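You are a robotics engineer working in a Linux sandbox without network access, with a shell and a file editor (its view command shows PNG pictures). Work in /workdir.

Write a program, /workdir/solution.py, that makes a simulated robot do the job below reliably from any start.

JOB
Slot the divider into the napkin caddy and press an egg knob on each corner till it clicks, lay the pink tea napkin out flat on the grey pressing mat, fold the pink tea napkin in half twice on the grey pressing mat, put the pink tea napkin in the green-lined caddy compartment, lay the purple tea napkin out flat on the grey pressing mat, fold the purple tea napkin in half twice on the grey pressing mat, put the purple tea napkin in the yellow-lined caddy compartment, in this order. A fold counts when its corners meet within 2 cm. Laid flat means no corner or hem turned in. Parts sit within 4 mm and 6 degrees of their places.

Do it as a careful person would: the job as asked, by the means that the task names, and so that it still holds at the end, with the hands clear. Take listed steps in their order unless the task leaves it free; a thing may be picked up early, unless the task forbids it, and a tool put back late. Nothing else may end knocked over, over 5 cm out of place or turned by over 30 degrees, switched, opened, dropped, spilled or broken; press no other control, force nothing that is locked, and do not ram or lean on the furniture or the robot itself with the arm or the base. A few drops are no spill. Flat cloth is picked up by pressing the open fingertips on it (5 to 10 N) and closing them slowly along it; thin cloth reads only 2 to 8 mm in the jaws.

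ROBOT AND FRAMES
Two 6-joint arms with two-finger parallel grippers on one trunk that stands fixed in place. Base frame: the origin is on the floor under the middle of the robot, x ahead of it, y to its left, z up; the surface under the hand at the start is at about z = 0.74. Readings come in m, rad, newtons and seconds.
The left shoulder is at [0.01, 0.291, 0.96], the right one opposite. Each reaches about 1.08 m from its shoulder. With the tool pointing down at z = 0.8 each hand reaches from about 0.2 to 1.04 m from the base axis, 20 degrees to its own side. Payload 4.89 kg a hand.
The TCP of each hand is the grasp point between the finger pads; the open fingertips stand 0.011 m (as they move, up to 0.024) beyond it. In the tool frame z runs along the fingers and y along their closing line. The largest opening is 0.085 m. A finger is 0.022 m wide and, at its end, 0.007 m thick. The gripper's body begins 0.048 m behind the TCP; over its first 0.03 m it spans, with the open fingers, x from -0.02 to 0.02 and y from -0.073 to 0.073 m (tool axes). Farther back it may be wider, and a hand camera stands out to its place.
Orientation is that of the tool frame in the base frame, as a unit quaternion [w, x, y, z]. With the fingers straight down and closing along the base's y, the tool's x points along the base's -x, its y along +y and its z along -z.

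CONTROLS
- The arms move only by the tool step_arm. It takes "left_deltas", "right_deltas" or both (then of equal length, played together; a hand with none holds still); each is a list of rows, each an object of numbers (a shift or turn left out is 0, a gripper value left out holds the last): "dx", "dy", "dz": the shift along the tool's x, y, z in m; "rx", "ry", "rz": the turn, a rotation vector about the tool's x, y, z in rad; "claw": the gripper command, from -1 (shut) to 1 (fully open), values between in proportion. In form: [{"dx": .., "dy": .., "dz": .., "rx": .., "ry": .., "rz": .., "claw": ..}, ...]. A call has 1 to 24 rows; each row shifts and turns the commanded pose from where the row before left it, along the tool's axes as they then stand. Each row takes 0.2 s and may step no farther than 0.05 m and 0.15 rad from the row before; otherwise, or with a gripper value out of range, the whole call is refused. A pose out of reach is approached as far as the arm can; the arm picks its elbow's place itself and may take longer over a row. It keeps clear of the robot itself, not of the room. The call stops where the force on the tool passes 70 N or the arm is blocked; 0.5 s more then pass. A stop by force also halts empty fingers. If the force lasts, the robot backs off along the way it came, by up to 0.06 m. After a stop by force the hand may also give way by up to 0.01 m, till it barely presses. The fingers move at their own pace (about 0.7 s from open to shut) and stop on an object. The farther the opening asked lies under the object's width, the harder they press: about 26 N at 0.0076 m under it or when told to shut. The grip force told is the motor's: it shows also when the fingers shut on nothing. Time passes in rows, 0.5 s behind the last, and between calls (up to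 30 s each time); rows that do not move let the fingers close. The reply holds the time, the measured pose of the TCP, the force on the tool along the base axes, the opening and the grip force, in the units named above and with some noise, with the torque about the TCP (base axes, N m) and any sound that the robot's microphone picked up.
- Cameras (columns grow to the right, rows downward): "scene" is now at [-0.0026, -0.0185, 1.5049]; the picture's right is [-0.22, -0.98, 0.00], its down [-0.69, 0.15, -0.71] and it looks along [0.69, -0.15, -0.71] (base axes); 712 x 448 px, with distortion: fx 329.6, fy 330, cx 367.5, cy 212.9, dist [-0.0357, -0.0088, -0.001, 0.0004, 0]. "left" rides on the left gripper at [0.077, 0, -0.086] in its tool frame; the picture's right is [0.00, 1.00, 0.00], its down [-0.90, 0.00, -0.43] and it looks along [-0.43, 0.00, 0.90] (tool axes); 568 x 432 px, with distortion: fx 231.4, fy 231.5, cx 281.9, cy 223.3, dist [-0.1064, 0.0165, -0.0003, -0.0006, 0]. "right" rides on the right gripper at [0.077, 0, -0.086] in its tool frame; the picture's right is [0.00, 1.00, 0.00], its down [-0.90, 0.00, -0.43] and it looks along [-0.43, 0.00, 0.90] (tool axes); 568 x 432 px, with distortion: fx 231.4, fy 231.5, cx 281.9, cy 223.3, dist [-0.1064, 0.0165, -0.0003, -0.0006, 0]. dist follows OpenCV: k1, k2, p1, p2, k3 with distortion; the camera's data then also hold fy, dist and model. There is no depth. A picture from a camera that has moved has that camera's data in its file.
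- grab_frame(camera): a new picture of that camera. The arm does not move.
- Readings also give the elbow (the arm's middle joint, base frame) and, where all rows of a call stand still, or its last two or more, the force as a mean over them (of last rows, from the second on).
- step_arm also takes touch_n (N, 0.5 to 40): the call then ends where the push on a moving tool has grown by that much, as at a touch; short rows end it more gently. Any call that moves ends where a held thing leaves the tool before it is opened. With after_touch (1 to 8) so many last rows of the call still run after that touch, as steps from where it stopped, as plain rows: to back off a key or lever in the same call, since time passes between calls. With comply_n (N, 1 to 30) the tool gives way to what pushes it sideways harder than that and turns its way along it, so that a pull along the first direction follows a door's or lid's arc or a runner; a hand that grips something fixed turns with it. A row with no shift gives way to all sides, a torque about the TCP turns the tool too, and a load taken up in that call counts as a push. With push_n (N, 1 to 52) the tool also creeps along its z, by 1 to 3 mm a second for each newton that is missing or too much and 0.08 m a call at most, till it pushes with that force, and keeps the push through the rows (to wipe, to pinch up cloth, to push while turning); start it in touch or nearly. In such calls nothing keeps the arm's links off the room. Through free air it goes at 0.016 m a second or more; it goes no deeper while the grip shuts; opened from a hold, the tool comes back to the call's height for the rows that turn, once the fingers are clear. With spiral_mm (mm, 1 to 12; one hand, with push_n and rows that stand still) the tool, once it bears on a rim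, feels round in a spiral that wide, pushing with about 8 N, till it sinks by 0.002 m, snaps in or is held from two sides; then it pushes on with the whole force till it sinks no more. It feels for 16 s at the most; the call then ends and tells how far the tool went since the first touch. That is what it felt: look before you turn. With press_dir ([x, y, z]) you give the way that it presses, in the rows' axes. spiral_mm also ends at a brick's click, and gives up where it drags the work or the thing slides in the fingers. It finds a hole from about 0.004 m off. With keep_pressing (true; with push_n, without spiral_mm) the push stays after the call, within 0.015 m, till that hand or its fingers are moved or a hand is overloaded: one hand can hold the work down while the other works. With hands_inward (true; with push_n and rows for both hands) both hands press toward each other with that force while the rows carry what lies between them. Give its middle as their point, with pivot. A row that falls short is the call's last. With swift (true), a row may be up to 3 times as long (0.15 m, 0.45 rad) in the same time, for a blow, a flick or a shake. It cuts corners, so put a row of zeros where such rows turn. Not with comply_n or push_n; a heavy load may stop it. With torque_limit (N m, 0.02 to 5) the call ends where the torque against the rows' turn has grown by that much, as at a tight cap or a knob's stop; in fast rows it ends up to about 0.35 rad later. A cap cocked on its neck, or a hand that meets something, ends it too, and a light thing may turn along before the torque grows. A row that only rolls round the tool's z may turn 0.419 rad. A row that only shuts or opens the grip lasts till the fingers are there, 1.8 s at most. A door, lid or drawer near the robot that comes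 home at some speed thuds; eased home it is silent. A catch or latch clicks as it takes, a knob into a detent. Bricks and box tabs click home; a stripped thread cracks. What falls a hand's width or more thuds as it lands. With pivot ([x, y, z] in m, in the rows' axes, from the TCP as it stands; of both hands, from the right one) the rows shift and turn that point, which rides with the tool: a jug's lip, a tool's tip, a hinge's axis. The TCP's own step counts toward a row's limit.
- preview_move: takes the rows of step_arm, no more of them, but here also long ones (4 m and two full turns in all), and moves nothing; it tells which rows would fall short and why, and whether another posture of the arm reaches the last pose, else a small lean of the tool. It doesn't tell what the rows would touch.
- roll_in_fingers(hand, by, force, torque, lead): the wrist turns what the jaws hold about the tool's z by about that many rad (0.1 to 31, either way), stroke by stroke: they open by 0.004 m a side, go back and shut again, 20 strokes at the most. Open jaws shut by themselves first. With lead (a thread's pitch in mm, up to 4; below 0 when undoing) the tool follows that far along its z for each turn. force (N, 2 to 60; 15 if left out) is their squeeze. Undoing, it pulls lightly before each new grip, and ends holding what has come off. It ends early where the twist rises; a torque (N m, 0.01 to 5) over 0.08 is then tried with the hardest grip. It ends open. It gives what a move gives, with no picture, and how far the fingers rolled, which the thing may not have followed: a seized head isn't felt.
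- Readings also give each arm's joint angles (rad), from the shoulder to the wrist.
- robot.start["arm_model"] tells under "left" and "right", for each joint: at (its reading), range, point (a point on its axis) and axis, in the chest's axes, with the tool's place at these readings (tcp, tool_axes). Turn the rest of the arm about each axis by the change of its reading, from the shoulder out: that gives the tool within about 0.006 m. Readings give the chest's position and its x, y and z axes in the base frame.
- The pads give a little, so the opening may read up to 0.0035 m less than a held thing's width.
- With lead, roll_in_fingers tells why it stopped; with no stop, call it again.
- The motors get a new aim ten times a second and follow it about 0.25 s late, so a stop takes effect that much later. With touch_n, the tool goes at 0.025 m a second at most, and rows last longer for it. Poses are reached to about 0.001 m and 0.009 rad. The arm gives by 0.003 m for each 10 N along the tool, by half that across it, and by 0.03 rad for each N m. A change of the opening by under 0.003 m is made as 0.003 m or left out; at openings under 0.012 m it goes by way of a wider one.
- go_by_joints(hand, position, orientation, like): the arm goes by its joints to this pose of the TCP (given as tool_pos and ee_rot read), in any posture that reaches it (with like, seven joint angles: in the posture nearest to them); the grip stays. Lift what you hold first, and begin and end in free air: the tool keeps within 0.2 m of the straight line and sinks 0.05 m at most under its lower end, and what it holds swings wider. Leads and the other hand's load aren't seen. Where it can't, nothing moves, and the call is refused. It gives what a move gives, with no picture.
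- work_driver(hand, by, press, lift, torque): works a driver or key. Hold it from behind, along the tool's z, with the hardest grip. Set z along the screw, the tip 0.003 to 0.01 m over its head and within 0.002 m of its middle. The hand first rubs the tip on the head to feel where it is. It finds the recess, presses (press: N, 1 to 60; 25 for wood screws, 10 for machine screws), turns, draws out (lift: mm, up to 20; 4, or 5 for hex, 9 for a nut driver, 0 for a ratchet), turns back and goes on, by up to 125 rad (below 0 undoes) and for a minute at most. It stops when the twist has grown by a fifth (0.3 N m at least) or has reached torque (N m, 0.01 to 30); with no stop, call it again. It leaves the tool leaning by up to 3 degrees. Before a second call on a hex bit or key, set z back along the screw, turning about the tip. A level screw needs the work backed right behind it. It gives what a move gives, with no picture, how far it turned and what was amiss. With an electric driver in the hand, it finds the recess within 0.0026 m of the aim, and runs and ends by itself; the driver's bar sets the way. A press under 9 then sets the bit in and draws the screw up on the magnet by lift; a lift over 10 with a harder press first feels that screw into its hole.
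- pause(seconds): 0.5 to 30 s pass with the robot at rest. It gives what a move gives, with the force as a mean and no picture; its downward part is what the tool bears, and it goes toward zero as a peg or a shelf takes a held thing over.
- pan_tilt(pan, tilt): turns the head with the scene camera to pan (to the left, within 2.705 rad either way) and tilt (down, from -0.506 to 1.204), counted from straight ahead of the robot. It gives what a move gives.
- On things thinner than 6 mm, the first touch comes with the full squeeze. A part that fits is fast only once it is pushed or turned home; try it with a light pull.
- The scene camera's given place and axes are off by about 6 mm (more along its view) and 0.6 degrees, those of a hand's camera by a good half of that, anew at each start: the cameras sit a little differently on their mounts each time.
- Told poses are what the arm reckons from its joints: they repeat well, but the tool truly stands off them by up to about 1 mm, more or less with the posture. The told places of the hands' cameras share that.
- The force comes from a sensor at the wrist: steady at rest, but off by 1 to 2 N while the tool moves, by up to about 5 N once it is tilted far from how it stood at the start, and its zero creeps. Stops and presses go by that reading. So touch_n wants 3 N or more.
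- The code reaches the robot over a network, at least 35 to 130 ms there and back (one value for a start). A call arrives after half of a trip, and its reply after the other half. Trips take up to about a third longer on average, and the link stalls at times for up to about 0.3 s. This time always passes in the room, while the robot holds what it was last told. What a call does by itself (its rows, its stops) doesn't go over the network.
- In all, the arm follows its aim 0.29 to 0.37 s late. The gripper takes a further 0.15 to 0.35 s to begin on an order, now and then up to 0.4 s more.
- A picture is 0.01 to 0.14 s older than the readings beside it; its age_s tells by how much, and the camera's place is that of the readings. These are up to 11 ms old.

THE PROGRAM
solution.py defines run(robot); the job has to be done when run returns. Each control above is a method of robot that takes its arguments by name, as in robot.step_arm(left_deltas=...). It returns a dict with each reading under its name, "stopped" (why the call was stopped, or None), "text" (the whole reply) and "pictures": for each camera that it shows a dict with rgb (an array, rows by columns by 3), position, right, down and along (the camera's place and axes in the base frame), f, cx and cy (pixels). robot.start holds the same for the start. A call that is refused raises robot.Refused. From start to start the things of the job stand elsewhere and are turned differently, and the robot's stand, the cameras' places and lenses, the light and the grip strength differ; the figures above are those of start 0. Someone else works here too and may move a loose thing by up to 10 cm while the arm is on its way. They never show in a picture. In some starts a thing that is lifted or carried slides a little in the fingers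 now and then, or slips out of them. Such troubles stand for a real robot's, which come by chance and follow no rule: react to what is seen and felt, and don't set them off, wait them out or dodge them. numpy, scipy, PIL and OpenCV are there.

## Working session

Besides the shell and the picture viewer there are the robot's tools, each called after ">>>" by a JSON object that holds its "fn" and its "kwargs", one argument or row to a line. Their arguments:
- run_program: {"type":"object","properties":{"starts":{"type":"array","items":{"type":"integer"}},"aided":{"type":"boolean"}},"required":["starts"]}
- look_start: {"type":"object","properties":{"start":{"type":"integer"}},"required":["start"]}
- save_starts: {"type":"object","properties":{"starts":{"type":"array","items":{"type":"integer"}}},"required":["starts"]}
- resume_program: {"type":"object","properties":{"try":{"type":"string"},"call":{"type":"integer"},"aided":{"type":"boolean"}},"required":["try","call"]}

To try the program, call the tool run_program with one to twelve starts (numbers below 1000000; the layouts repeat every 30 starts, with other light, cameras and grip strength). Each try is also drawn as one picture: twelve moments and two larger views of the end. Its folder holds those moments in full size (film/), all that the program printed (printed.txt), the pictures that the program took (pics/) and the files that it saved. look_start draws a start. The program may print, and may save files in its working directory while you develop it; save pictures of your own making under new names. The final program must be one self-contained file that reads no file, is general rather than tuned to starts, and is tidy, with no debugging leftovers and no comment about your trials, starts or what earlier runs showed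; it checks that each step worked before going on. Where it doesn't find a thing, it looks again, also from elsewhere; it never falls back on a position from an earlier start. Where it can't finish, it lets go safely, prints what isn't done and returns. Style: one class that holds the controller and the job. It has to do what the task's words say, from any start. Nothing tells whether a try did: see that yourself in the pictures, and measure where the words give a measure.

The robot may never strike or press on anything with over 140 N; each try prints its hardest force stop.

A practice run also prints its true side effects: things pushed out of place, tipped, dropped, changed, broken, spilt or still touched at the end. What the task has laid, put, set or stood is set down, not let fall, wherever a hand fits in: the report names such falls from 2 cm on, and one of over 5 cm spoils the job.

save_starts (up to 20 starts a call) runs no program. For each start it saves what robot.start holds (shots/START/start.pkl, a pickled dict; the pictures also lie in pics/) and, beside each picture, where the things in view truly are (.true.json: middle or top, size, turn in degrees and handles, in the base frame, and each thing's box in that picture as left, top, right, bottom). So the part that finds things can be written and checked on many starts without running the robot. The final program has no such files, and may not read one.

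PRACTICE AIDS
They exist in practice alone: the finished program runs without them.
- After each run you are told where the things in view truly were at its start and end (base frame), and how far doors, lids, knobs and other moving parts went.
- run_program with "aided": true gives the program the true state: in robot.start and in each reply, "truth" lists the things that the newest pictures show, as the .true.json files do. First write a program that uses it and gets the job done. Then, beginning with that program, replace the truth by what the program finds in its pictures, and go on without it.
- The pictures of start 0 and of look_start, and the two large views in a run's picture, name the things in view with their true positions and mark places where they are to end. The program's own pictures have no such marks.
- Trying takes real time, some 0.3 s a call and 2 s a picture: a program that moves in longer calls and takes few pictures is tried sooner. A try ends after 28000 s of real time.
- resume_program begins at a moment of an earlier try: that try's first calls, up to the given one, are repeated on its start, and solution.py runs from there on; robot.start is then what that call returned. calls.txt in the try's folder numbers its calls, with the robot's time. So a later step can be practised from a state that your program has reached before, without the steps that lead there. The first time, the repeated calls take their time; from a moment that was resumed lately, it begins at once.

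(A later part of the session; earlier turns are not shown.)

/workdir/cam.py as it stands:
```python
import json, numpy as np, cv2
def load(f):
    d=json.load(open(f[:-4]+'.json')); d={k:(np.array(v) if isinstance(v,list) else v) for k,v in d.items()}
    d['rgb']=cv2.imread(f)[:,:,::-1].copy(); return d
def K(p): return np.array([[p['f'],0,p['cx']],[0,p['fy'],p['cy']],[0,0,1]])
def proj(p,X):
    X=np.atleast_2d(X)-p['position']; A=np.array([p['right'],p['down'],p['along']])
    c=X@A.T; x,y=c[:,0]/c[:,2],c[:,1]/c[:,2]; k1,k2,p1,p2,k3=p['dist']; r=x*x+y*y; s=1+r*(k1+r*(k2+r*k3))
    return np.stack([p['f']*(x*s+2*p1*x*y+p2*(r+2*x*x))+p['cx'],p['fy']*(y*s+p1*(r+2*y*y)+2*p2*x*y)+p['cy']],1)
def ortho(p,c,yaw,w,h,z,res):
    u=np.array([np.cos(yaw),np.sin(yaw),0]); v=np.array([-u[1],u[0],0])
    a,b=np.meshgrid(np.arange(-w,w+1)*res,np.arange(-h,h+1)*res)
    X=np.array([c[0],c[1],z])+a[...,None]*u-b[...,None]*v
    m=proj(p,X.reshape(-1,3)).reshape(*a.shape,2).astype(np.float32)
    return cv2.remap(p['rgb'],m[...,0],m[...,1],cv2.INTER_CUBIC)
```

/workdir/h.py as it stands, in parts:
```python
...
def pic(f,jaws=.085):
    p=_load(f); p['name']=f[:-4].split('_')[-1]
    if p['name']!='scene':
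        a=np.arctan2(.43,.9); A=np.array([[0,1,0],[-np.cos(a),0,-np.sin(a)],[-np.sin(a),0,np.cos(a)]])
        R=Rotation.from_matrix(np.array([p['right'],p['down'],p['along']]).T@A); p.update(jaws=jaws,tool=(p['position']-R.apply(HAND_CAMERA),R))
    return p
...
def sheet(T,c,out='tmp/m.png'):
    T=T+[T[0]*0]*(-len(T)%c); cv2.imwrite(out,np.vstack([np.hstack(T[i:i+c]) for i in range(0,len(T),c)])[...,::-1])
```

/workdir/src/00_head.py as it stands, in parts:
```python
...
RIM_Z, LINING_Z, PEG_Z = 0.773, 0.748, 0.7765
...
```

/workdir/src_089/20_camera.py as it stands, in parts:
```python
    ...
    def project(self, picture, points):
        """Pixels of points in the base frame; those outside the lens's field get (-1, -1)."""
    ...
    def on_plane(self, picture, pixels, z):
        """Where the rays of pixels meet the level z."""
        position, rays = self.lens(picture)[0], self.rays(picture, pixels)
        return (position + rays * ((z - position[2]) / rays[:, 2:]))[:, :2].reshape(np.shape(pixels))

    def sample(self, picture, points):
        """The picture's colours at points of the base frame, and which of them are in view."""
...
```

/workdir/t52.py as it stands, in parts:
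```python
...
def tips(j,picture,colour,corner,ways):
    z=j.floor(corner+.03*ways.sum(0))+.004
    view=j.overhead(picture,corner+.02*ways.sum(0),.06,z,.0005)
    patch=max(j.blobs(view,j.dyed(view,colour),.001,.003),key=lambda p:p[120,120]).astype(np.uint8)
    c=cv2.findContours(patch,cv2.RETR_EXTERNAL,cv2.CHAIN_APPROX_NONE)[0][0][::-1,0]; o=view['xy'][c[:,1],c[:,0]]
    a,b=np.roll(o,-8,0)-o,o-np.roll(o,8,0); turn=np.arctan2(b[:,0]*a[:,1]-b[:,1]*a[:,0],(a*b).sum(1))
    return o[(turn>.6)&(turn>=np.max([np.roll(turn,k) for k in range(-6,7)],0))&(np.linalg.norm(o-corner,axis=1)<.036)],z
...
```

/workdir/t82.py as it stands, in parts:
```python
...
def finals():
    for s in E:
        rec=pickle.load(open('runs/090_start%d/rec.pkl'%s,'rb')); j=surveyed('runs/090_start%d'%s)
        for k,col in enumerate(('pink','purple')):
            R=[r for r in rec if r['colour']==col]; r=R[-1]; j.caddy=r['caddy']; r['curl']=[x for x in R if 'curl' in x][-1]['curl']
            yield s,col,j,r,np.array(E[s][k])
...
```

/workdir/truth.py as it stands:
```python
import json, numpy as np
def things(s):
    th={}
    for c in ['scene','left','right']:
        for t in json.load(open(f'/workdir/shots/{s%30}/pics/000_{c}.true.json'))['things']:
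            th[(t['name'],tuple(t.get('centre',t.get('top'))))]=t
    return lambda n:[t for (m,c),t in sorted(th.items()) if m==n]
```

```bash
cd /workdir && sed -n 84,170p src/50_cloth.py && sed -n 77,260p src/70_fold.py
```

```text
    def best_path(gain):
        """The way down a table's rows, a column aside at most from row to row, that gathers the most; with its mean."""
        totals = [gain[0]]
        for row in gain[1:]:
            padded = np.pad(totals[-1] - 0.1, 1, constant_values=-1e3)
            totals.append(row + np.max([padded[:-2], totals[-1], padded[2:]], axis=0))
        path = [int(totals[-1].argmax())]
        for total in totals[-2::-1]:
            first = max(path[-1] - 1, 0)
            path.append(first + int(total[first:path[-1] + 2].argmax()))
        return np.array(path[::-1]), totals[-1].max() / len(gain)

    def hem_lines(self, picture, origin, along, inward, length):
        """How far inward of a line a folded napkin's brim and its uppermost hem run, every 2 mm of a stretch.
        The innermost line of stitches tells the hem, or its sharp edge where it curls up; NaN if none shows."""
        runs, offsets = np.arange(0.0, length, 0.0005), np.arange(-0.025, 0.055, 0.0005)
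        points = origin + runs[:, None, None] * along + offsets[:, None] * inward
        rgb, seen = self.sample(picture, np.insert(points, 2, self.floor(origin) + 0.002, axis=-1))
        rgb = cv2.GaussianBlur(rgb, (0, 0), 0.6, sigmaY=4.0)[::4]
        cloth = self.dyed(dict(rgb=rgb, chroma=self.chroma(picture, rgb), seen=seen[::4]))
        bare = ~cloth & ~np.roll(cloth, 4, axis=1) & (offsets < 0.02)
        brim = np.where(bare, np.arange(len(offsets)) + 1, 0).max(axis=1)
        cloth[:, -6:] = False
        light = np.log(rgb.sum(axis=-1) + 12)
        near, far = (np.array([np.roll(light, k, axis=1), np.roll(light, -k, axis=1)]) - light for k in (3, 6))
        groove = (3 * near.mean(axis=0) - far.mean(axis=0)) / 2
        grain = np.median(np.abs(groove[cloth])) if cloth.any() else 1.0
        stitches = np.clip(np.minimum(near.min(axis=0), groove) / max(2.5 * grain, 0.015), 0, 1) * cloth
        steps = 3 * np.abs(near[0] - near[1]) - 2 * np.abs(far[0] - far[1])
        ridges = np.minimum(-near.max(axis=0), -groove)
        edges = np.clip(np.maximum(steps / 0.2, ridges / max(6 * grain, 0.05)), 0, 1) ** 2 * cloth
        hem, outer, columns = np.full(len(rgb), np.nan), brim + 3, np.arange(len(offsets))
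        while True:
            path, strength = self.best_path(stitches * (columns > outer[:, None] + 4))
            if strength < 0.42:
                break
            outer = np.maximum(path, outer)
            hem = offsets[outer] - STITCH
        path, strength = self.best_path(edges * (offsets > np.fmax(offsets[brim] + 0.004, hem + 0.003)[:, None]))
        return offsets[brim], offsets[path] if strength > 0.5 else hem

    def corner_gaps(self, picture, corner, ways):
        """How far the uppermost sheet's corner lies inside the outline's, along the two sides that leave it."""
        lines = [self.hem_lines(picture, corner + 0.025 * along, along, inward, 0.09)
                 for inward, along in (ways, ways[::-1])]
        return [np.median((hem - brim)[:15]) for brim, hem in lines]

    def corner_tips(self, picture, corner, ways, length):
        """Where the corners of a folded napkin's sheets show: first the uppermost sheet's, where its two hems meet,
        then those that jut out of the outline. None if a hem does not show along a stretch of some length."""
        hems = np.array([self.hem_lines(picture, corner + 0.02 * along, along, inward, length)[1]
                         for inward, along in (ways, ways[::-1])])
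        middle = corner + 0.02 * ways.sum(axis=0)
        view = self.overhead(picture, middle, 0.06, self.floor(middle) + 0.004, 0.0005)
        patches = self.blobs(view, self.dyed(view), 0.001, 0.003)
        if np.isnan(hems).any() or not patches:
            return None
        uppermost = corner + np.polyfit(0.012 + 0.002 * np.arange(hems.shape[1]), hems.T, 1)[1] @ ways
        outline = self.traced(view, patches[0])
        courses = np.array([self.bearing(chord) for chord in np.roll(outline, -8, axis=0) - outline])
        bends = self.wrap(courses - np.roll(courses, 8))
        sharpest = bends >= np.max([np.roll(bends, shift) for shift in range(-6, 7)], axis=0)
        close = np.linalg.norm(outline - corner, axis=1) < 0.036
        return np.vstack([uppermost, outline[sharpest & (bends > 0.6) & close]])

    def tip_height(self, tip, way):
        """How far over the mat a napkin's corner stands, seen from low behind it along a way across the table."""
        hand, yaw, lean = "left" if way[1] < 0 else "right", self.bearing(way), 0.5
        lens = np.append(tip - 0.22 * way, MAT_Z + 0.1)
        self.park([other for other in HANDS if other != hand])
        pose = np.array([*(lens - self.rotation(yaw, lean).apply(HAND_CAMERA)), yaw, lean, 0.0])
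        self.travel({hand: self.within_reach(hand, pose)}, JAW, 0.86)
        picture = self.shoot(hand)
        aside, heights = np.meshgrid(np.arange(-0.01, 0.01, 0.0005), np.arange(0.0, 0.03, 0.0005))
        rgb, seen = self.sample(picture, np.dstack([tip + aside[..., None] * self.across(way), MAT_Z + heights]))
        cloth = self.dyed(dict(rgb=rgb, chroma=self.chroma(picture, rgb), seen=seen), sure=True)
        return heights[cloth.sum(axis=1) > 2].max(initial=0.008) - 0.002

    def peek(self, places, height, yaw):
        """Close pictures of a place for each hand named."""
        self.park([hand for hand in HANDS if hand not in places])
        self.travel({hand: self.viewpoint(hand, place, height, yaw) for hand, place in places.items()}, JAW, 0.86)
        return [self.shoot(hand) for hand in places]

    # ----------------------------------------------------- handling napkins

    def tipped(self, place, z, yaw, lean=0.0, roll=0.0):
    def fold_second(self, outline):
        """Fold the halved napkin across, with one pinch at its spine and one on the ledge of its lower layer,
        which gathers the upper layer too. Returns the hand that had the spine, or None."""
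        near, far = self.corners_of(outline)
        ahead = self.across(self.unit(near[1] - near[0]))
        hem = self.brim(outline, near.mean(axis=0), -ahead)
        spine = self.brim(outline, hem + (far.mean(axis=0) - hem) @ ahead * ahead, ahead)
        ledge = self.middle_ledge(hem, ahead)
        if ledge is None:
            return None
        return self.fold([spine - 0.0155 * ahead, ledge + 0.0098 * ahead], WIDE_PINCH,
                         [leans for leans in LEANS if min(leans) > 0.2])

    def open_corner(self, outline, axes):
        """The quartered napkin's open corner, from which two axes lead roughly toward its crest and its spine;
        None if its uppermost sheet cannot be made out."""
        corners = self.quadrangle(outline)
        index = int(np.argmin(corners @ axes.sum(axis=0)))
        place = corners[index]
        ways = np.array(sorted((self.unit(corners[index - step] - place) for step in (1, 3)), key=axes[1].dot))
        hand, target = "left" if place[1] > 0.0 else "right", place + 0.035 * ways.sum(axis=0)
        for turn, length in ((0.0, 0.056), (0.4, 0.09), (-0.4, 0.036)):
            picture, = self.peek({hand: target}, 0.165, self.outward(hand, target) + turn)
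            tips = self.corner_tips(picture, place, ways, length)
            if tips is not None:
                return Corner(place, ways, tips)
        return None

    def corners_meet(self, outline, corner, curl, slack):
        """Whether the four sheets meet at the open corner, where the uppermost one curls up so high.
        A sheet out of place makes the outline too large, notches its corner or leaves a gap beside the top sheet."""
        notch = np.min((outline - corner.place) @ self.unit(corner.ways.sum(axis=0)))
        spread = np.linalg.norm(corner.tips[:, None] - corner.tips, axis=2).max()
        oversize = 2 * self.box(outline)[1].max() - (QUARTER if self.on_mat(outline) else STOWED_QUARTER)
        return max(notch - 0.0095, oversize, spread - 0.0145, np.hypot(spread, curl) - 0.019) < slack

    def shortfall(self, corner):
        """How far the uppermost sheet's corner lies short of the hindmost one, toward the crest."""
        return np.max((corner.tips[0] - corner.tips) @ corner.ways[0])

    # -------------------------------------------------------------- stowing

    def compartment(self, colour):
        """The frame of a napkin's compartment: the green-lined one for the pink, the yellow-lined for the purple."""
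        along = COMPARTMENT if colour == "pink" else -COMPARTMENT
        return np.append(self.placed(self.caddy, [along, 0.0]), self.caddy[2])

    def towing_track(self, start, way, end, inward):
        """Low waypoints that tow the folded napkin round from one place and direction to another, like a trailer."""
        first, last = start - TOW_LENGTH * way, end - TOW_LENGTH * inward
        handle = np.linalg.norm(last - first) / 2
        knots = np.array([first, first + handle * way, last - handle * inward, last])
        track = []
        for share in np.linspace(0.0, 1.0, 13)[1:]:
            chord = knots
            while len(chord) > 2:
                chord = (1 - share) * chord[:-1] + share * chord[1:]
            course = self.unit(chord[1] - chord[0])
            place = (1 - share) * chord[0] + share * chord[1] + TOW_LENGTH * course
            track.append((*place, 0.011, self.wrap(self.bearing(course) - self.bearing(way))))
        return track

    def lead_top(self, corner):
        """Slide the upper sheets back a little on the mat, since towing draws them ahead of the lower ones."""
        grips = self.lone_grip(corner.tips[0] + 0.026 * corner.ways.sum(axis=0), corner.ways[0], NUDGE)
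        self.nudge(grips, [-(self.shortfall(corner) + TOW_SLIP) * corner.ways[0]])

    def stow(self, colour, outline, axes):
        """Take the folded napkin by its crest, tow it to the caddy and draw it over the wall into its compartment.
        It never hangs free, so its sheets stay together. Returns the angle by which that turned it,
        or None if the hand missed or lost it."""
        near, far = self.corners_of(outline)
        normal = self.unit(np.sum(far - near, axis=0) + self.across(far[1] - far[0] + near[1] - near[0]))
        side = -np.sign(axes[1] @ self.across(normal))
        crest = self.brim(outline, far.mean(axis=0) + side * TOW_OFFSET * self.across(normal), normal)
        grips = {"right": (crest, normal, self.bearing(normal) + np.pi / 2, 0.0)}
        if not self.take(grips, CREST_PLOUGH):
            return None
        middle, hold = self.hold(grips, CREST_PLOUGH)
        inward = self.heading(self.wrap(self.caddy[2], np.pi) - np.pi / 2)
        lane = self.compartment(colour)[:2] + side * (TOW_OFFSET - 0.003) * self.across(inward)
        track = self.towing_track(middle, normal, lane - 0.14 * inward, inward)
        turn, end = track[-1][3], 0.087 + CREST_PLOUGH.anchor
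        crossing = ((-0.124, 0.02), (-0.122, 0.05), (-0.115, 0.075), (-0.08, 0.075), (-0.01, 0.05),
                    (end + 0.008, 0.03), (end, 0.018))
        kept = self.carry(hold, track, 0.02) and \
            self.carry(hold, [(*(lane + way * inward), rise, turn + side * TOW_LAG) for way, rise in crossing], 0.02)
        self.release(hold)
        return turn if kept else None

    def draw_top(self, colour, corner):
        """In the compartment, pin the lower sheets with one finger and draw the uppermost one up to it
        with the other. False if there is nothing to gain."""
        frame, (ahead, aside) = self.compartment(colour), corner.ways
        top = corner.tips[0] + 0.015 * aside
        pin = top - (self.shortfall(corner) - 0.0035) * ahead
        local = self.placed(np.array([0, 0, -frame[2]]), pin - frame[:2])
        pin = self.placed(frame, np.clip(local, (-0.066, -0.075), (0.066, 0.075)))
        way = (top - pin) @ ahead
        stroke = DRAW._replace(first=DRAW.last + way + 0.003)
        grips = {"right": (pin, ahead, self.wrap(self.bearing(ahead) + np.pi / 2, np.pi), 0.0)}
        if way < 0.0065 or not all(self.can_take(self.stroke_poses(grips, stroke, width)) for width in stroke[:2]):
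            return False
        self.work_jaws(grips, stroke)
        return True

    # ------------------------------------------------------------- the job

    def fold_twice(self, colour, outline, slack):
        """Fold the flat napkin into a quarter; returns its open corner and how high that curls up, or None."""
        if not self.fold_first(outline):
            return None
        outline = self.see_napkin(colour, self.mat[:2])
        if not (self.is_folded(outline, 1) and self.on_mat(outline) and self.square_up(outline)):
            return None
        hand = self.fold_second(self.see_napkin(colour, outline.mean(axis=0)))
        if not hand:
            return None
        outline = self.see_napkin(colour, outline.mean(axis=0))
        quartered = self.is_folded(outline, 2) and self.on_mat(outline)
        corner = quartered and self.open_corner(outline, np.diag([1, SIDE[hand]]))
        if not corner:
            return None
        curl = self.tip_height(corner.tips[0], -corner.ways[1])
        return (corner, curl) if self.corners_meet(outline, corner, curl, slack) else None

    def put_away(self, colour, corner, curl, slack):
        """Put the folded napkin in its compartment; True if it lies there, still folded."""
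        self.lead_top(corner)
        for _ in range(3):
            self.locate_caddy()
            outline = self.see_napkin(colour, self.napkin_place)
            if not (self.is_folded(outline, 2) and self.on_mat(outline)):
                return False
            turn = self.stow(colour, outline, corner.ways)
            if turn is not None:
                return self.settle(colour, self.placed(np.array([0, 0, turn]), corner.ways), curl, slack)
        return False

    def settle(self, colour, axes, curl, slack):
        """Even out the stowed napkin's sheets; True if it lies in its compartment with its corners met."""
        for attempt in range(3):
            outline = self.see_napkin(colour, self.compartment(colour)[:2])
            inside = self.offsets_in(self.compartment(colour), outline).max() < 0.098
            corner = inside and self.is_folded(outline, 2) and self.open_corner(outline, axes)
            if not corner or attempt == 2 or not self.draw_top(colour, corner):
                break
        return bool(corner) and self.corners_meet(outline, corner, curl, slack)

    def do_napkin(self, colour):
        """Flatten, fold and stow a napkin, beginning anew whenever a check fails."""
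        near = None
        for slack in np.linspace(0.0, 0.004, 8):
            folded = self.fold_twice(colour, self.flatten(colour, near), slack)
            if folded and self.put_away(colour, *folded, slack):
                return
            near = self.napkin_place
        raise self.Stuck(f"the {colour} napkin did not stay folded")

    def set_down(self):
        """Lower whatever the hands hold onto the mat and let go of it."""
        for hand in filter(self.holding, HANDS):
            self.resync(hand)
            over = self.pose[hand].copy()
            over[:2] = self.mat[:2] + [0.0, SIDE[hand] * 0.1]
            self.travel({hand: self.within_reach(hand, over)})
            self.move({hand: [self.shifted(hand, MAT_Z - self.height(hand))]}, touch_n=4.0)
            self.let_go(hand, min(self.opening(hand) + 0.02, JAW))

    def run(self):
        steps = [("finding the mat", self.survey), ("slotting the divider", self.slot_divider),
                 ("pressing the egg knobs on", self.fit_eggs)]
        steps += [(f"flattening, folding and stowing the {colour} napkin", partial(self.do_napkin, colour))
                  for colour in ("pink", "purple")]
        for index, (_, step) in enumerate(steps):
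            try:
                step()
            except (self.Stuck, self.robot.Refused) as trouble:
                print(f"Stopped: {trouble}. Not done: {'; '.join(name for name, _ in steps[index:])}.")
                self.set_down()
                break
        else:
            print("The caddy is assembled and both napkins lie folded in their compartments.")
        self.park()
```

```bash
cd /workdir && cat h.py && cat t81.py && nproc && free -g && ls runs | tail -15
```

```text
# offline harness: real source + saved pictures
import sys,pickle,numpy as np,cv2,glob,os,json
from cam import load as _load
from truth import things
np.set_printoptions(precision=4, suppress=True, linewidth=170)
log=truth=draw=lambda *a,**k:0
exec(''.join(open(f).read() for f in sorted(glob.glob('/workdir/src/*.py'))))
def blank():
    j=Job.__new__(Job); j.mount={c:np.zeros(6) for c in ('scene',)+HANDS}; j.grey={c:np.array([.05,.15]) for c in j.mount}; j.table=j.mat=j.caddy=None; return j
def pic(f,jaws=.085):
    p=_load(f); p['name']=f[:-4].split('_')[-1]
    if p['name']!='scene':
        a=np.arctan2(.43,.9); A=np.array([[0,1,0],[-np.cos(a),0,-np.sin(a)],[-np.sin(a),0,np.cos(a)]])
        R=Rotation.from_matrix(np.array([p['right'],p['down'],p['along']]).T@A); p.update(jaws=jaws,tool=(p['position']-R.apply(HAND_CAMERA),R))
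    return p
def files(run): return [f for f in sorted(glob.glob(run+'/pics/*.png'),key=lambda f:int(os.path.basename(f).split('_')[0])) if '/000_' not in f]
def surveyed(run):
    c=run+'/survey.pkl'; j=blank()
    if os.path.exists(c): j.__dict__.update(pickle.load(open(c,'rb'))); return j
    P=[pic(f) for f in files(run)[:7]]; j.mat=j.spot_mat(P[0]); j.table=j.spot_table(P[0]); j.calibrate(P); j.table=j.spot_table(P[0])
    pickle.dump(j.__dict__,open(c,'wb')); return j
def load(f):
    d=pickle.load(open(f,'rb')); j=blank(); j.mat=d['mat']; j.mount=d['mount']; j.grey=d['grey']; j.table=d['table']; return j,d
def ortho(j,p,c,half,z,cell):
    v=j.overhead(p,c,half,z,cell); return v,np.ascontiguousarray(np.clip(v['rgb'],0,255).astype(np.uint8))
def px(v,p): return tuple(np.round((np.array(p[:2])-v['xy'][0,0])/v['cell']).astype(int).tolist())
def up(im,text=''):
    im=np.ascontiguousarray(im.transpose(1,0,2)[::-1,::-1]); cv2.putText(im,text,(4,14),0,0.45,(255,255,0),1); return im
def sheet(T,c,out='tmp/m.png'):
    T=T+[T[0]*0]*(-len(T)%c); cv2.imwrite(out,np.vstack([np.hstack(T[i:i+c]) for i in range(0,len(T),c)])[...,::-1])
# replay the checks on the pictures of an unaided run
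from h import *
def replay(run):
    j=surveyed(run); j.park=lambda *a:0; j.travel=lambda *a:0; out=[]; o=None; last=None; rec=[]
    T={int(l.split()[0]):float(l.split()[1]) for l in open(run+'/calls.txt') if l.split()[0].isdigit()}
    colour='pink'; stowed=False
    for f in files(run)[7:]:
        if 'scene' in f: continue
        z=json.load(open(f[:-4]+'.json'))['position'][2]-MAT_Z; n=int(os.path.basename(f).split('_')[0])
        if abs(z-.30)<.004:
            p=pic(f); r=j.spot_caddy(p)
            if r is not None:
                fr,m=j.fit([p],r,j.caddy_edges(),(0.025,0.01,0.005))
                if m>130: j.caddy=fr
        elif z>.41 and j.caddy is not None:
            p=pic(f); c=j.on_plane(p,np.array([[p['cx'],p['cy']-72.]]),MAT_Z)[0]
            F=[(np.linalg.norm(j.box(x[0])[0]-c),k,x[0]) for k in ('pink','purple') for x in [j.napkin_outline(p,k)] if x]
            if not F: continue
            _,colour,o=min(F,key=lambda t:t[0]); s=j.spread(o)
            out.append(('\n   PURPLE ' if colour=='purple' and not stowed else '')+('%.0f'%(100*s))+('c' if j.floor(o.mean(0))==LINING_Z else '')); stowed|=colour=='purple'
        elif abs(z-.165)<.002 and o is not None and j.spread(o)<.35:
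            p=pic(f); j.peek=lambda *a:[p]; caddy=j.floor(o.mean(0))==LINING_Z
            u=j.heading(j.wrap(j.caddy[2],np.pi)-np.pi/2) if caddy else np.array([1.,0])
            c=j.on_plane(p,np.array([[p['cx'],p['cy']-72.]]),MAT_Z)[0]; v=j.across(u)*np.sign((o.mean(0)-c)@j.across(u))
            last=k=j.open_corner(o,np.array([u,v]))
            if k is None: out.append('[none]'); continue
            mm=lambda x:int(round(1000*x))
            out.append('[%d n%d b%.1f s%d short%d top%d,%d]'%(n,mm(np.min((o-k.place)@j.unit(k.ways.sum(0)))),2000*j.box(o)[1].max(),mm(np.linalg.norm(k.tips[:,None]-k.tips,axis=2).max()),mm(j.shortfall(k)),*[mm(x) for x in (k.tips[0]-k.place)@k.ways.T]))
            rec.append(dict(file=f,colour=colour,caddy=j.caddy.copy(),outline=o,corner=tuple(k),stowed=caddy))
        elif abs(z-.1)<.004 and last:
            p=pic(f); j.shoot=lambda h:p; h=j.tip_height(last.tips[0],-last.ways[1]); out.append('curl%.0f'%(1000*h)); rec[-1].update(curl=h,low=f)
        elif abs(z-.15)<.0015 and out and out[-1]!='m': out.append('m')
    pickle.dump(rec,open(run+'/rec.pkl','wb')); return ' '.join(out)
if __name__=='__main__':
    for r in sys.argv[1:]: print(r[-3:],replay(r),flush=True)
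2
               total        used        free      shared  buff/cache   available
Mem:               3           0           3           0           0           3
Swap:              0           0           0
089_start137
089_start138
089_start139
090_start200
090_start201
090_start202
090_start203
090_start204
090_start205
090_start206
090_start207
090_start208
090_start209
090_start210
090_start211
```

```bash
cd /workdir && time python3 t82.py && for s in 200 201 202 203 204 205 206 207 208 209 210 211; do echo -n "$s "; tail -1 runs/090_start$s/calls.txt | cut -c1-60; done
```

```text
200 pink F 12 u [1, -9, 1, 2] v [6, 3, -2, 5] z [3, 6, 7, 12] tips [[-8, 3], [2, -3]] corner [-11, -3] curl 10
200 purple F 12 u [7, 2, 1, 2] v [-5, -1, -8, 2] z [1, 3, 6, 8] tips [[3, -8]] corner [3, -8] curl 8
201 pink F 17 u [15, 2, 2, 5] v [7, 9, 2, -3] z [0, 3, 8, 9] tips [[2, 3], [6, -3]] corner [3, -3] curl 8
201 purple F 24 u [-8, -3, 2, 11] v [-3, 17, 0, 4] z [1, 5, 8, 15] tips [[-7, -1]] corner [-13, -4] curl 11
202 pink F 12 u [6, 1, 1, 1] v [-9, -8, 1, -9] z [4, 5, 9, 12] tips [[2, -8]] corner [1, -9] curl 12
202 purple F 17 u [2, 4, 3, 1] v [-7, -6, -16, 1] z [1, 1, 5, 6] tips [[6, -14]] corner [5, -14] curl 8
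203 pink F 13 u [5, 0, 2, 1] v [-10, -8, -8, 1] z [4, 6, 7, 8] tips [[2, -8]] corner [1, -10] curl 10
203 purple F 22 u [-2, -4, -2, 7] v [18, 10, 7, 13] z [1, 1, 9, 19] tips [[-2, 6]] corner [0, 7] curl 12
204 pink F 17 u [10, 3, 2, 2] v [-7, -8, -5, 2] z [1, 4, 4, 13] tips [[1, 3], [1, 2], [5, -9]] corner [4, -10] curl 12
204 purple F 13 u [-7, 5, -6, 2] v [7, 2, 1, 2] z [1, 1, 3, 10] tips [[-4, 1]] corner [-3, 0] curl 8
205 pink F 18 u [9, 2, 3, 0] v [13, 0, 3, 2] z [6, 14, 16, 16] tips [[-2, -1]] corner [0, -2] curl 16
205 purple F 20 u [5, -8, -6, 3] v [13, 12, 8, 5] z [0, 1, 6, 16] tips [[-6, 8], [3, 2]] corner [-7, 4] curl 12
206 pink F 15 u [-3, 4, -4, -7] v [7, 4, 9, -1] z [1, 12, 13, 13] tips [[-8, -2]] corner [-9, -1] curl 10
206 purple F 12 u [2, -5, -5, 2] v [3, 3, -3, 2] z [1, 3, 4, 12] tips [[-4, -3]] corner [-4, -3] curl 10
207 pink F 12 u [-7, 3, -9, -7] v [0, 1, -1, -3] z [2, 9, 11, 11] tips [[-11, -2]] corner [-10, -4] curl 11
207 purple F 18 u [-10, -9, -10, 4] v [5, -6, 1, 3] z [1, 1, 1, 10] tips [[-8, -6]] corner [-11, -5] curl 12
208 pink F 21 u [13, -4, -4, 12] v [-1, 5, 0, 1] z [1, 4, 6, 17] tips [[-8, 1]] corner [-6, -3] curl 15
208 purple F 12 u [4, 5, 2, 7] v [1, -5, -2, -1] z [1, 8, 9, 12] tips [[-2, 0], [1, -4], [2, -4]] corner [3, -4] curl 15
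209 pink F 17 u [3, -9, 2, -8] v [6, 3, 4, 9] z [1, 5, 12, 13] tips [[-9, 3]] corner [-11, 3] curl 11
209 purple F 19 u [-8, 5, 9, 3] v [4, 4, 2, 2] z [1, 1, 10, 13] tips [[-8, 5]] corner [-10, -6] curl 12
210 pink F 9 u [5, 2, 1, 2] v [4, -2, 1, 4] z [1, 4, 4, 9] tips [[3, -1]] corner [2, -5] curl 7
210 purple F 14 u [2, 3, 4, 0] v [-6, -2, 2, -5] z [1, 11, 12, 13] tips [[-3, -5]] corner [-1, -6] curl 14
211 pink F 8 u [1, -6, 1, 1] v [1, 3, 1, 3] z [1, 2, 5, 6] tips [[-6, 4], [1, 1], [2, 1]] corner [-8, 0] curl 8
211 purple F 16 u [8, -8, -5, 1] v [5, 2, 5, 2] z [2, 3, 5, 8] tips [[-6, 3], [2, 1], [2, 0]] corner [-8, 0] curl 8
200 959 2403.5 s step_arm
201 1202 2991.7 s step_arm
202 1435 3592.6 s step_arm
203 1042 2650.5 s step_arm
204 620 1420.5 s step_arm
205 558 1253.6 s step_arm
206 444 1016.0 s step_arm
207 486 1039.4 s step_arm
208 1400 3476.1 s step_arm
209 609 1517.2 s step_arm
210 403 898.9 s step_arm
211 876 2024.9 s step_arm
real	0m1.339s
user	0m1.299s
sys	0m0.200s
```

```bash
cd /workdir && sed -n 1,100p src/00_head.py | grep -v '^$' && sed -n 185,312p src/50_cloth.py
```

```text
"""Assemble the napkin caddy, then flatten, fold and stow two tea napkins.
A hand's pose is (x, y, z, yaw, lean, roll): yaw turns the downward tool about
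the vertical, lean tips the fingers away from the camera's side, and roll tips
them along their closing line. A frame is (x, y, yaw) on the table.
"""
from collections import namedtuple
from functools import partial
from itertools import chain
import cv2
import numpy as np
from scipy.optimize import least_squares
from scipy.spatial.transform import Rotation
HANDS = ("left", "right")
SIDE = {"left": 1.0, "right": -1.0}
SQUARE = np.array([[1.0, 1], [1, -1], [-1, -1], [-1, 1]])
# Arm and gripper geometry (m).
SHOULDER = (0.06, 0.42, 0.96)
ARM_SPAN, ARM_OFFSET, WRIST_LINK = 0.809, 0.134, 0.1
PALM, FLANGE, TOOL_LENGTH = 0.08, 0.14, 0.242  # behind the TCP
WRIST_GAP = 0.112  # the least distance between the axes of the two hands and wrists
WALL_GAPS = (0.03, 0.05, 0.058, 0.072)  # from the wall to the jaws, the camera, the flange and the wrist
HAND_CAMERA = np.array([0.077, 0.0, -0.086])
MOUNT_WEIGHTS = (300, 300, 200, 400, 400, 400)  # how firmly a camera is taken to sit as it is told to
JAW, FINGER_HALF, FINGER_THICK = 0.085, 0.011, 0.007
OPEN_TIP, TIP = 0.011, 0.0245  # the fingertips beyond the TCP, open and shut
FINGER_LINK, FINGER_INSET = 0.05715, 0.0935  # a finger swings on this link, shut at this share of it inward
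# The things of the job (m).
TABLE_Z, MAT_Z, MAT_HALF = 0.740, 0.745, 0.19
RIM_Z, LINING_Z, PEG_Z = 0.773, 0.748, 0.7765
CADDY_HALF = (0.206, 0.098)
PEG = (0.196, 0.085)
COMPARTMENT = 0.096
DIVIDER_HALF, DIVIDER_THICK, DIVIDER_Z, DIVIDER_TOP = 0.098, 0.010, 0.772, 0.797
SLOT_RISE = 0.007  # from the mat up to the slots' floor
EGG_Z, EGG_RISE = 0.760, 0.028  # an egg's middle on the mat, and from there up to a peg
EGG_RADIUS = 0.0125
EGG_HOLD = 0.015  # the TCP above a held egg's middle
NAPKIN = 0.297
QUARTER, STOWED_QUARTER = 0.1625, 0.1585  # the largest outline of a neat quarter, on the mat and in the caddy
STITCH = 0.0072  # from a hem to its line of stitches
LEDGE = 0.008  # how far the lower layer is to show beyond the upper one at the corners of the first fold
MIDDLE_LEDGE = 0.011  # the same midway, where it is pinched for the second fold
TOW_LENGTH = 0.1  # from the fingers to the point about which a towed napkin swings
TOW_OFFSET, TOW_LAG = 0.025, 0.11  # it is held so far beside its middle, and then lags askew by this angle
TOW_SLIP = 0.005  # how far its uppermost sheet is slid beyond the others beforehand
# How the jaws work on cloth, along a normal through a point: their first and last opening, the inner
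# finger's place (None if both fingers move alike), how much lower the outer one stands, and the push.
Stroke = namedtuple("Stroke", "first last anchor step force")
HEAP_PLOUGH = Stroke(0.040, 0.0, -0.034, 0.0022, 10.0)
HEM_PLOUGH = Stroke(0.036, 0.0, -0.030, 0.0014, 10.0)
CREST_PLOUGH = Stroke(0.037, 0.0, -0.027, 0.0030, 13.0)
PINCH = Stroke(0.044, 0.0, None, 0.0, 8.0)
WIDE_PINCH = Stroke(0.058, 0.0, None, 0.0, 8.0)
NUDGE = Stroke(0.0, 0.0, None, 0.0, 4.0)
DRAW = Stroke(0.030, 0.016, 0.0, -0.0018, 6.0)
LEAST_OPENING = 0.0125  # under which the jaws do not move in small steps
CREST_TILT = 0.45  # lays a fold's pinched crest over as it is set down
# How the left and the right hand may lean away from each other, the best first.
LEANS = ((0, 0), (0.15, 0.15), (0.27, 0.27), (0.36, 0.36), (0.1, 0.45), (0.45, 0.1),
         (-0.15, 0), (0, -0.15), (-0.3, 0), (0, -0.3))
# A quartered napkin's open corner: the outline's corner, the ways from there to the crest of the second
# fold and to the spine of the first, and the places where its sheets end, the uppermost one first.
Corner = namedtuple("Corner", "place ways tips")
# Colours as (tint, warmth) against the mat's grey: least and most of each.
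COLOURS = {
    "wood": ((-0.32, -0.07), (0.22, 0.70)),
    "grey": ((-0.12, 0.12), (-0.25, 0.18)),
    "green": ((-1.30, -0.45), (-0.20, 0.50)),
    "yellow": ((-1.50, -0.42), (0.62, 2.00)),
    "brown": ((-0.10, 0.25), (0.36, 1.30)),
    "blue": ((-0.40, 0.08), (-1.30, -0.32)),
}
class Job:
    """The controller and the job."""
    class Stuck(Exception):
        """A step cannot be finished."""
    def __init__(self, robot):
        self.robot = robot
        self.reading = robot.start
        self.aim, self.pose = {}, {}
        for hand in HANDS:
            self.pose[hand] = np.zeros(6)
            self.resync(hand)
        self.mount = {camera: np.zeros(6) for camera in ("scene",) + HANDS}
        self.grey = {camera: np.array([0.05, 0.15]) for camera in self.mount}
        self.heard = set()
        self.table = self.mat = self.caddy = self.napkin_place = None
    def fingertips(self, pose):
        return pose[:3] + self.rotation(*pose[3:]).apply([0, 0, TIP])

    def floor(self, place):
        if np.all(self.offsets_in(self.caddy, place) < CADDY_HALF):
            return LINING_Z
        return MAT_Z if self.on_mat(place) else TABLE_Z

    def has_room(self, place):
        """Whether fingers can work at a place, which is on the table and away from the caddy's walls."""
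        off = self.offsets_in(self.caddy, place)
        in_compartment = np.all(np.abs(off - [COMPARTMENT, 0.0]) < 0.068)
        return place[0] > self.near_edge() + 0.02 and (in_compartment or np.any(off - CADDY_HALF > 0.03))

    def near_edge(self):
        return self.table[:, 0].min()

    def holding(self, hand):
        return self.opening(hand) > 0.0006 and self.reading[hand + "_gripper_force"] > 1.0

    def stroke_poses(self, grips, stroke, width, rise=0.0):
        """The hands' poses at one opening of a stroke; a grip is (point, normal, yaw, lean)."""
        drawn_back = TIP - OPEN_TIP + FINGER_LINK * (np.cos(np.arcsin(JAW / 2 / FINGER_LINK - FINGER_INSET))
                                                     - np.cos(np.arcsin(width / 2 / FINGER_LINK - FINGER_INSET)))
        slope = stroke.step / (max(width, 0.016) + FINGER_THICK)
        rise += abs(slope) * (width + FINGER_THICK) / 2 - drawn_back
        poses = {}
        for hand, (point, normal, yaw, lean) in grips.items():
            place = point if stroke.anchor is None else point + (stroke.anchor + width / 2) * normal
            roll = -slope * np.sign(self.across(self.heading(yaw)) @ normal)
            poses[hand] = self.tipped(place, self.floor(point) + FINGER_HALF * abs(np.sin(lean)) + rise, yaw, lean, roll)
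        return poses

    def can_take(self, poses):
        return self.apart(poses) and all(map(self.reachable, poses, poses.values()))

    def can_stroke(self, grips, stroke):
        return all(self.has_room(grip[0]) for grip in grips.values()) and \
            all(self.can_take(self.stroke_poses(grips, stroke, width, rise))
                for width, rise in ((stroke.first, 0.04), (stroke.last, -0.005)))

    def lone_grip(self, point, normal, stroke):
        """A grip for one hand that can make a stroke there, as upright as may be; or None.
        Without a normal the jaws close across the arm's plane."""
        for lean in (0.0, 0.15, 0.3, 0.45, 0.6):
            for hand in HANDS if point[1] > -0.05 else HANDS[::-1]:
                plane = self.outward(hand, point)
                way = self.across(self.heading(plane)) if normal is None else normal
                grips = {hand: (point, way, plane + self.wrap(self.bearing(way) + np.pi / 2 - plane, np.pi), lean)}
                if self.can_stroke(grips, stroke):
                    return grips
        return None

    def pair_grips(self, points, normal, stroke, track=None, choices=LEANS):
        """Grips for the left and the right hand at two points, with the cameras outboard where the wrists allow
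        it, and leaning as room and reach need, there and on the track from their middle; None if there are none."""
        along = self.wrap(self.bearing(points[1] - points[0]) + np.pi / 2)
        holds = {}
        for hand, point in zip(HANDS, points):
            yaw = along - SIDE[hand] * np.pi / 2
            inboard = abs(yaw - self.outward(hand, point)) > 2.85
            holds[hand] = (point, yaw + inboard * SIDE[hand] * np.pi, 1 - 2 * inboard)
        for leans in choices:
            grips = {hand: (point, normal, yaw, sign * lean)
                     for (hand, (point, yaw, sign)), lean in zip(holds.items(), leans)}
            middle, hold = self.hold(grips, stroke)
            if self.can_stroke(grips, stroke) and (track is None or self.can_carry(hold, track(middle))):
                return grips
        return None

    def reach_poses(self, poses, jaws=None, **options):
        return self.move({hand: [pose] for hand, pose in poses.items()}, jaws, **options)

    def bear_down(self, grips, stroke):
        """Bring the fingertips down where a stroke begins, till they press; False if they did not get there."""
        self.park([hand for hand in HANDS if hand not in grips])
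        if not self.travel(self.stroke_poses(grips, stroke, stroke.first, 0.07), stroke.first, 0.84):
            return False
        self.reach_poses(self.stroke_poses(grips, stroke, stroke.first, 0.002), step=0.018)
        return self.reach_poses({hand: self.pose[hand] for hand in grips}, rest=2, push_n=stroke.force)

    def rise(self, hands, height):
        """Lift the hands out of a push."""
        self.reach_poses({hand: self.shifted(hand, height) for hand in hands}, step=0.012, rest=1)
        for hand in hands:
            self.resync(hand)

    def work_jaws(self, grips, stroke):
        """Press the fingertips on the cloth and slowly open or shut them along it."""
        if self.bear_down(grips, stroke):
            last = max(stroke.last, LEAST_OPENING)
            widths = [*np.linspace(stroke.first, last, int(abs(last - stroke.first) / 0.004) + 1), stroke.last]
            if stroke.anchor is None:
                self.move({hand: [self.pose[hand]] * len(widths[1:]) for hand in grips}, widths[1:], push_n=stroke.force)
            else:
                self.plough(grips, stroke, widths)
            for _ in range(2):
                if not stroke.last and any(self.reading[hand + "_gripper_force"] < 2 for hand in grips):
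                    self.set_jaws(grips, 0.0)
        self.rise(grips, 0.018)

    def plough(self, grips, stroke, widths):
        """Take the jaws through openings while the hands shift so that the inner fingers stay in their places."""
        stages = [self.stroke_poses(grips, stroke, width, 0.0 if width else 0.001) for width in widths]
        paths = {}
        for hand in grips:
            path = self.pose[hand] + [poses[hand] - stages[0][hand] for poses in stages]
            paths[hand] = np.stack([(path[:-1] + path[1:]) / 2, path[1:]], axis=1).reshape(-1, 6)
        self.move(paths, np.repeat(widths[1:], 2), rest=0 if stroke.last else 3)

    def take(self, grips, stroke):
        """Pick up cloth; True if every hand got some, else they let go again."""
        self.work_jaws(grips, stroke)
        caught = all(map(self.holding, grips))
        if not caught:
            self.release(grips)
        return caught

    def nudge(self, grips, shifts):
        """Press lightly on the uppermost layer with shut fingers and slide it."""
        if grips is None:
            return
        if self.bear_down(grips, NUDGE):
            slid = {hand: self.pose[hand] + [*shift, 0, 0, 0, 0] for hand, shift in zip(grips, shifts)}
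            self.reach_poses(slid, step=0.003, rest=1)
        self.rise(grips, 0.018)

    def hold(self, grips, stroke):
```

```bash
cd /workdir && cat > t83.py <<'E'
from t82 import *
T=[]
for s,col,j,r,C in finals():
    F=np.linalg.norm(C[:,None]-C,axis=2).max(); place,ways,tips=r['corner']
    p=pic(r['file'])
    g=np.arange(-.02,.05,.00025); P=place+g[:,None,None]*ways[0]+g[:,None]*ways[1]
    rgb,seen=j.sample(p,np.insert(P,2,LINING_Z+.003,axis=-1)); im=np.ascontiguousarray(np.clip(rgb,0,255).astype(np.uint8))
    def q(x): c=np.linalg.solve(ways.T,x[:2]-place); return tuple(int(v) for v in ((c+.02)/.00025)[::-1])
    top=C[C[:,2].argmax()]
    cv2.circle(im,q(j.on_plane(p,j.project(p,top)[None],LINING_Z+.003)[0]),5,(0,255,255),1)
    cv2.drawMarker(im,q(top),(255,255,0),1,6)
    cv2.drawMarker(im,q(tips[0]),(0,0,0),0,8)
    cam=np.linalg.solve(ways.T,p['position'][:2]-place)
    cv2.putText(im,'%d %s F%.0f z%.0f cam%d,%d'%(s,col[:2],1000*F,1000*(top[2]-LINING_Z),*(1000*cam)),(4,14),0,.45,(255,255,0),1); T.append(im)
sheet(T,6)
E
python3 t83.py
```

```text
(no output)
```

View /workdir/tmp/m.png

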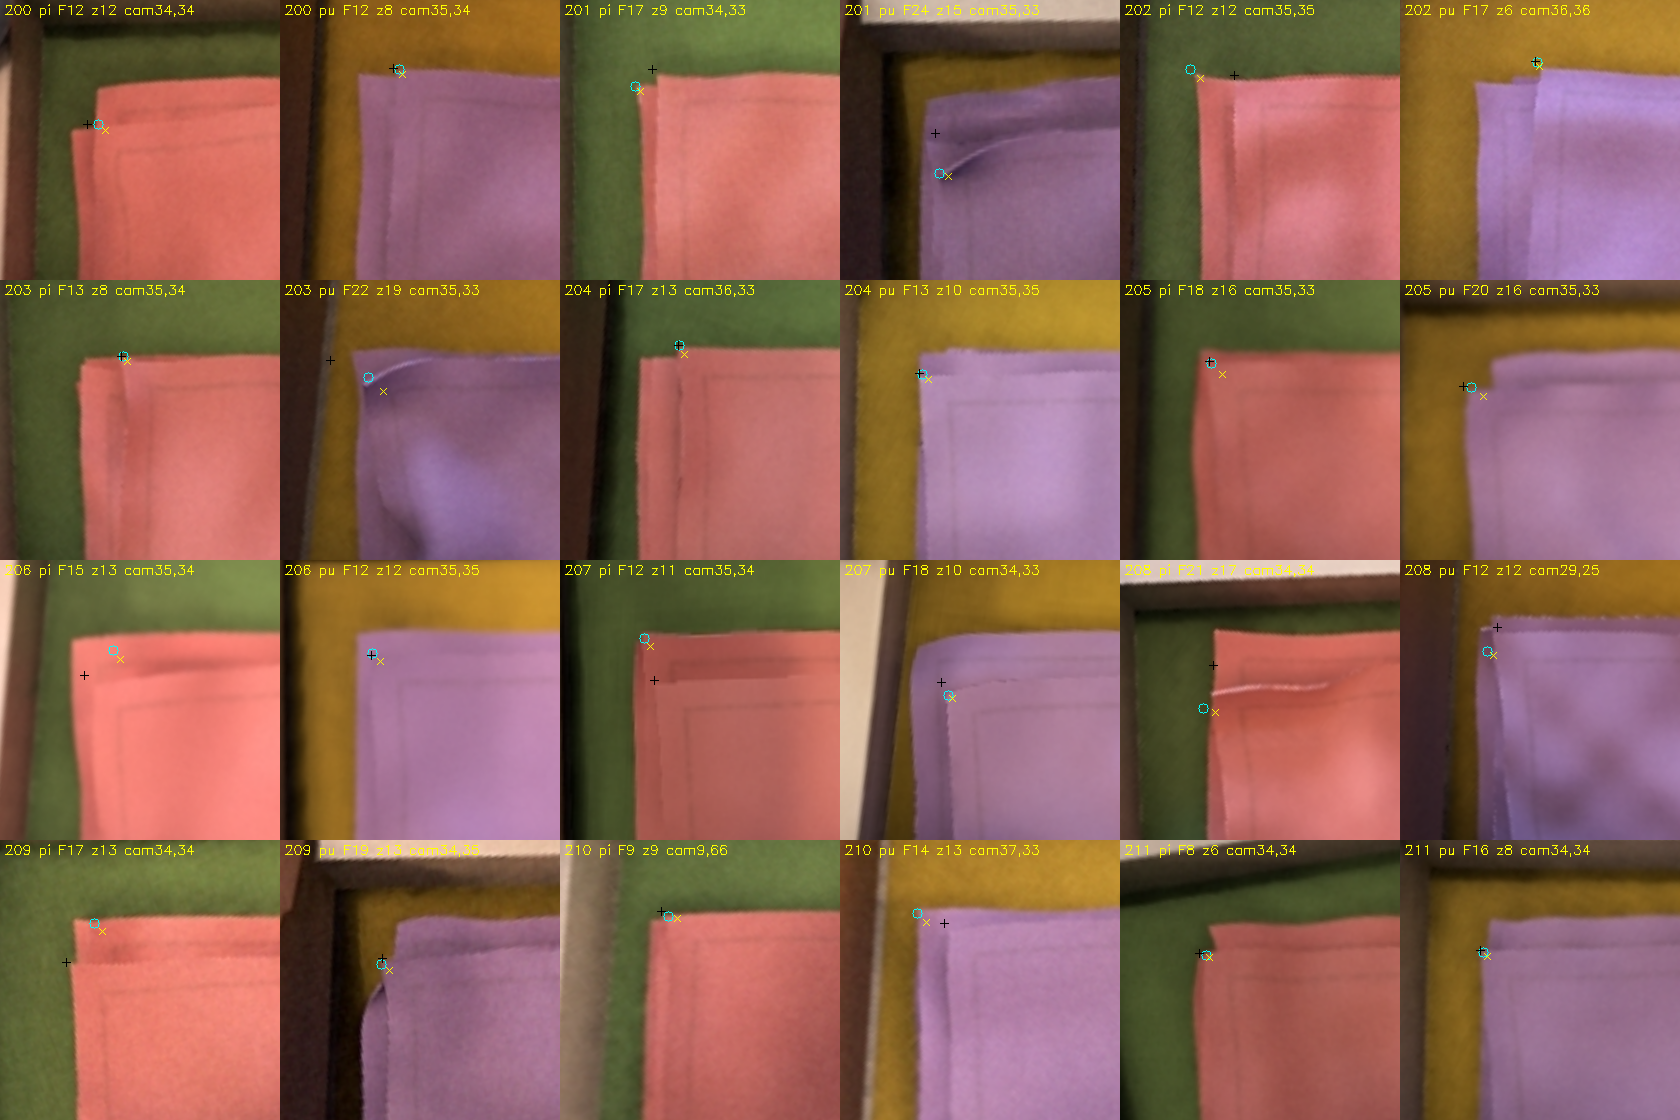

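```bash
cd /workdir && cat t75.py | head -40; ls -la --time-style=full-iso runs/090_start*/calls.txt | awk '{print $7,$9}'; ls -la --time-style=full-iso runs/090_start210/pics | sed -n '4p;30p;$p'; ls runs/089_start137 runs/088_start1* | head -60
```

```text
from t72 import *
R=[]
for a in A:
    try: order,C0,C1,C2,u,v,q,b=roles(a)
    except Exception as e: continue
    D=a['peek2']; j=J(D); o=a['fold2']['outline']; j.peek=lambda *x:[D['pic']]
    if not j.is_folded(o,2): continue
    c=j.open_corner(o,np.diag([1,1 if b else -1]))
    P=C2[order]; F=np.linalg.norm(P[:,None]-P,axis=2).max(); Fxy=np.linalg.norm(P[:,None,:2]-P[:,:2],axis=2).max()
    if c is None: print('none',D['file'],mm(F)); continue
    notch=np.min((o-c.place)@j.unit(c.ways.sum(0))); spread=np.linalg.norm(c.tips[:,None]-c.tips,axis=2).max()
    bu,bv=[np.diff(np.percentile(o@w,[3,97]))[0] for w in c.ways]
    R.append(np.r_[F,Fxy,notch,2*j.box(o)[1].max(),spread,P[:,2].max()-MAT_Z,bu,bv,(c.tips[0]-c.place)@c.ways.T])
R=1000*np.array(R); np.save('tmp/f2.npy',R); R=R[np.argsort(R[:,0])]
print('F Fxy notch box spread curl bu bv topu topv')
for r in R[40:]: print(' '.join('%3.0f'%x for x in r), 'pass' if r[2]<9.5 and r[3]<168 and r[4]<16 and np.hypot(r[4],r[5])<19 else '')
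ok=(R[:,2]<9.5)&(R[:,3]<168)&(R[:,4]<16)&(np.hypot(R[:,4],R[:,5])<19)
print(len(R),ok.sum(),(ok&(R[:,0]>20.4)).sum(),(~ok&(R[:,0]<20.4)).sum()); print(R[:40].mean(0).round(1)); print(R[:40].max(0).round(1))
00:00:00.000000000 runs/090_start200/calls.txt
00:00:00.000000000 runs/090_start201/calls.txt
00:00:00.000000000 runs/090_start202/calls.txt
00:00:00.000000000 runs/090_start203/calls.txt
00:00:00.000000000 runs/090_start204/calls.txt
00:00:00.000000000 runs/090_start205/calls.txt
00:00:00.000000000 runs/090_start206/calls.txt
00:00:00.000000000 runs/090_start207/calls.txt
00:00:00.000000000 runs/090_start208/calls.txt
00:00:00.000000000 runs/090_start209/calls.txt
00:00:00.000000000 runs/090_start210/calls.txt
00:00:00.000000000 runs/090_start211/calls.txt
-rw-r--r-- 1 agent agent    271 1970-01-01 00:00:00.000000000 +0000 000_left.json
-rw-r--r-- 1 agent agent    273 1970-01-01 00:00:00.000000000 +0000 028_right.json
-rw-r--r-- 1 agent agent 381115 1970-01-01 00:00:00.000000000 +0000 452_right.png
runs/088_start115:
c02.pkl
c04.pkl
c07.pkl
c09.pkl
c11.pkl
calls.txt
d01.pkl
d01.png
d03.pkl
d03.png
d05.pkl
d05.png
d06.pkl
d06.png
d08.pkl
d08.png
d10.pkl
d10.png
film
film.png
log.txt
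pics
printed.txt
solution.py

runs/089_start137:
c11.pkl
c12.pkl
c13.pkl
c14.pkl
c16.pkl
c18.pkl
c21.pkl
c23.pkl
c30.pkl
c31.pkl
c32.pkl
c33.pkl
c35.pkl
c37.pkl
c40.pkl
c42.pkl
calls.txt
d01.pkl
d01.png
d02.pkl
d02.png
d03.pkl
d03.png
d04.pkl
d04.png
d05.pkl
d05.png
d06.pkl
d06.png
d07.pkl
d07.png
d08.pkl
d08.png
```

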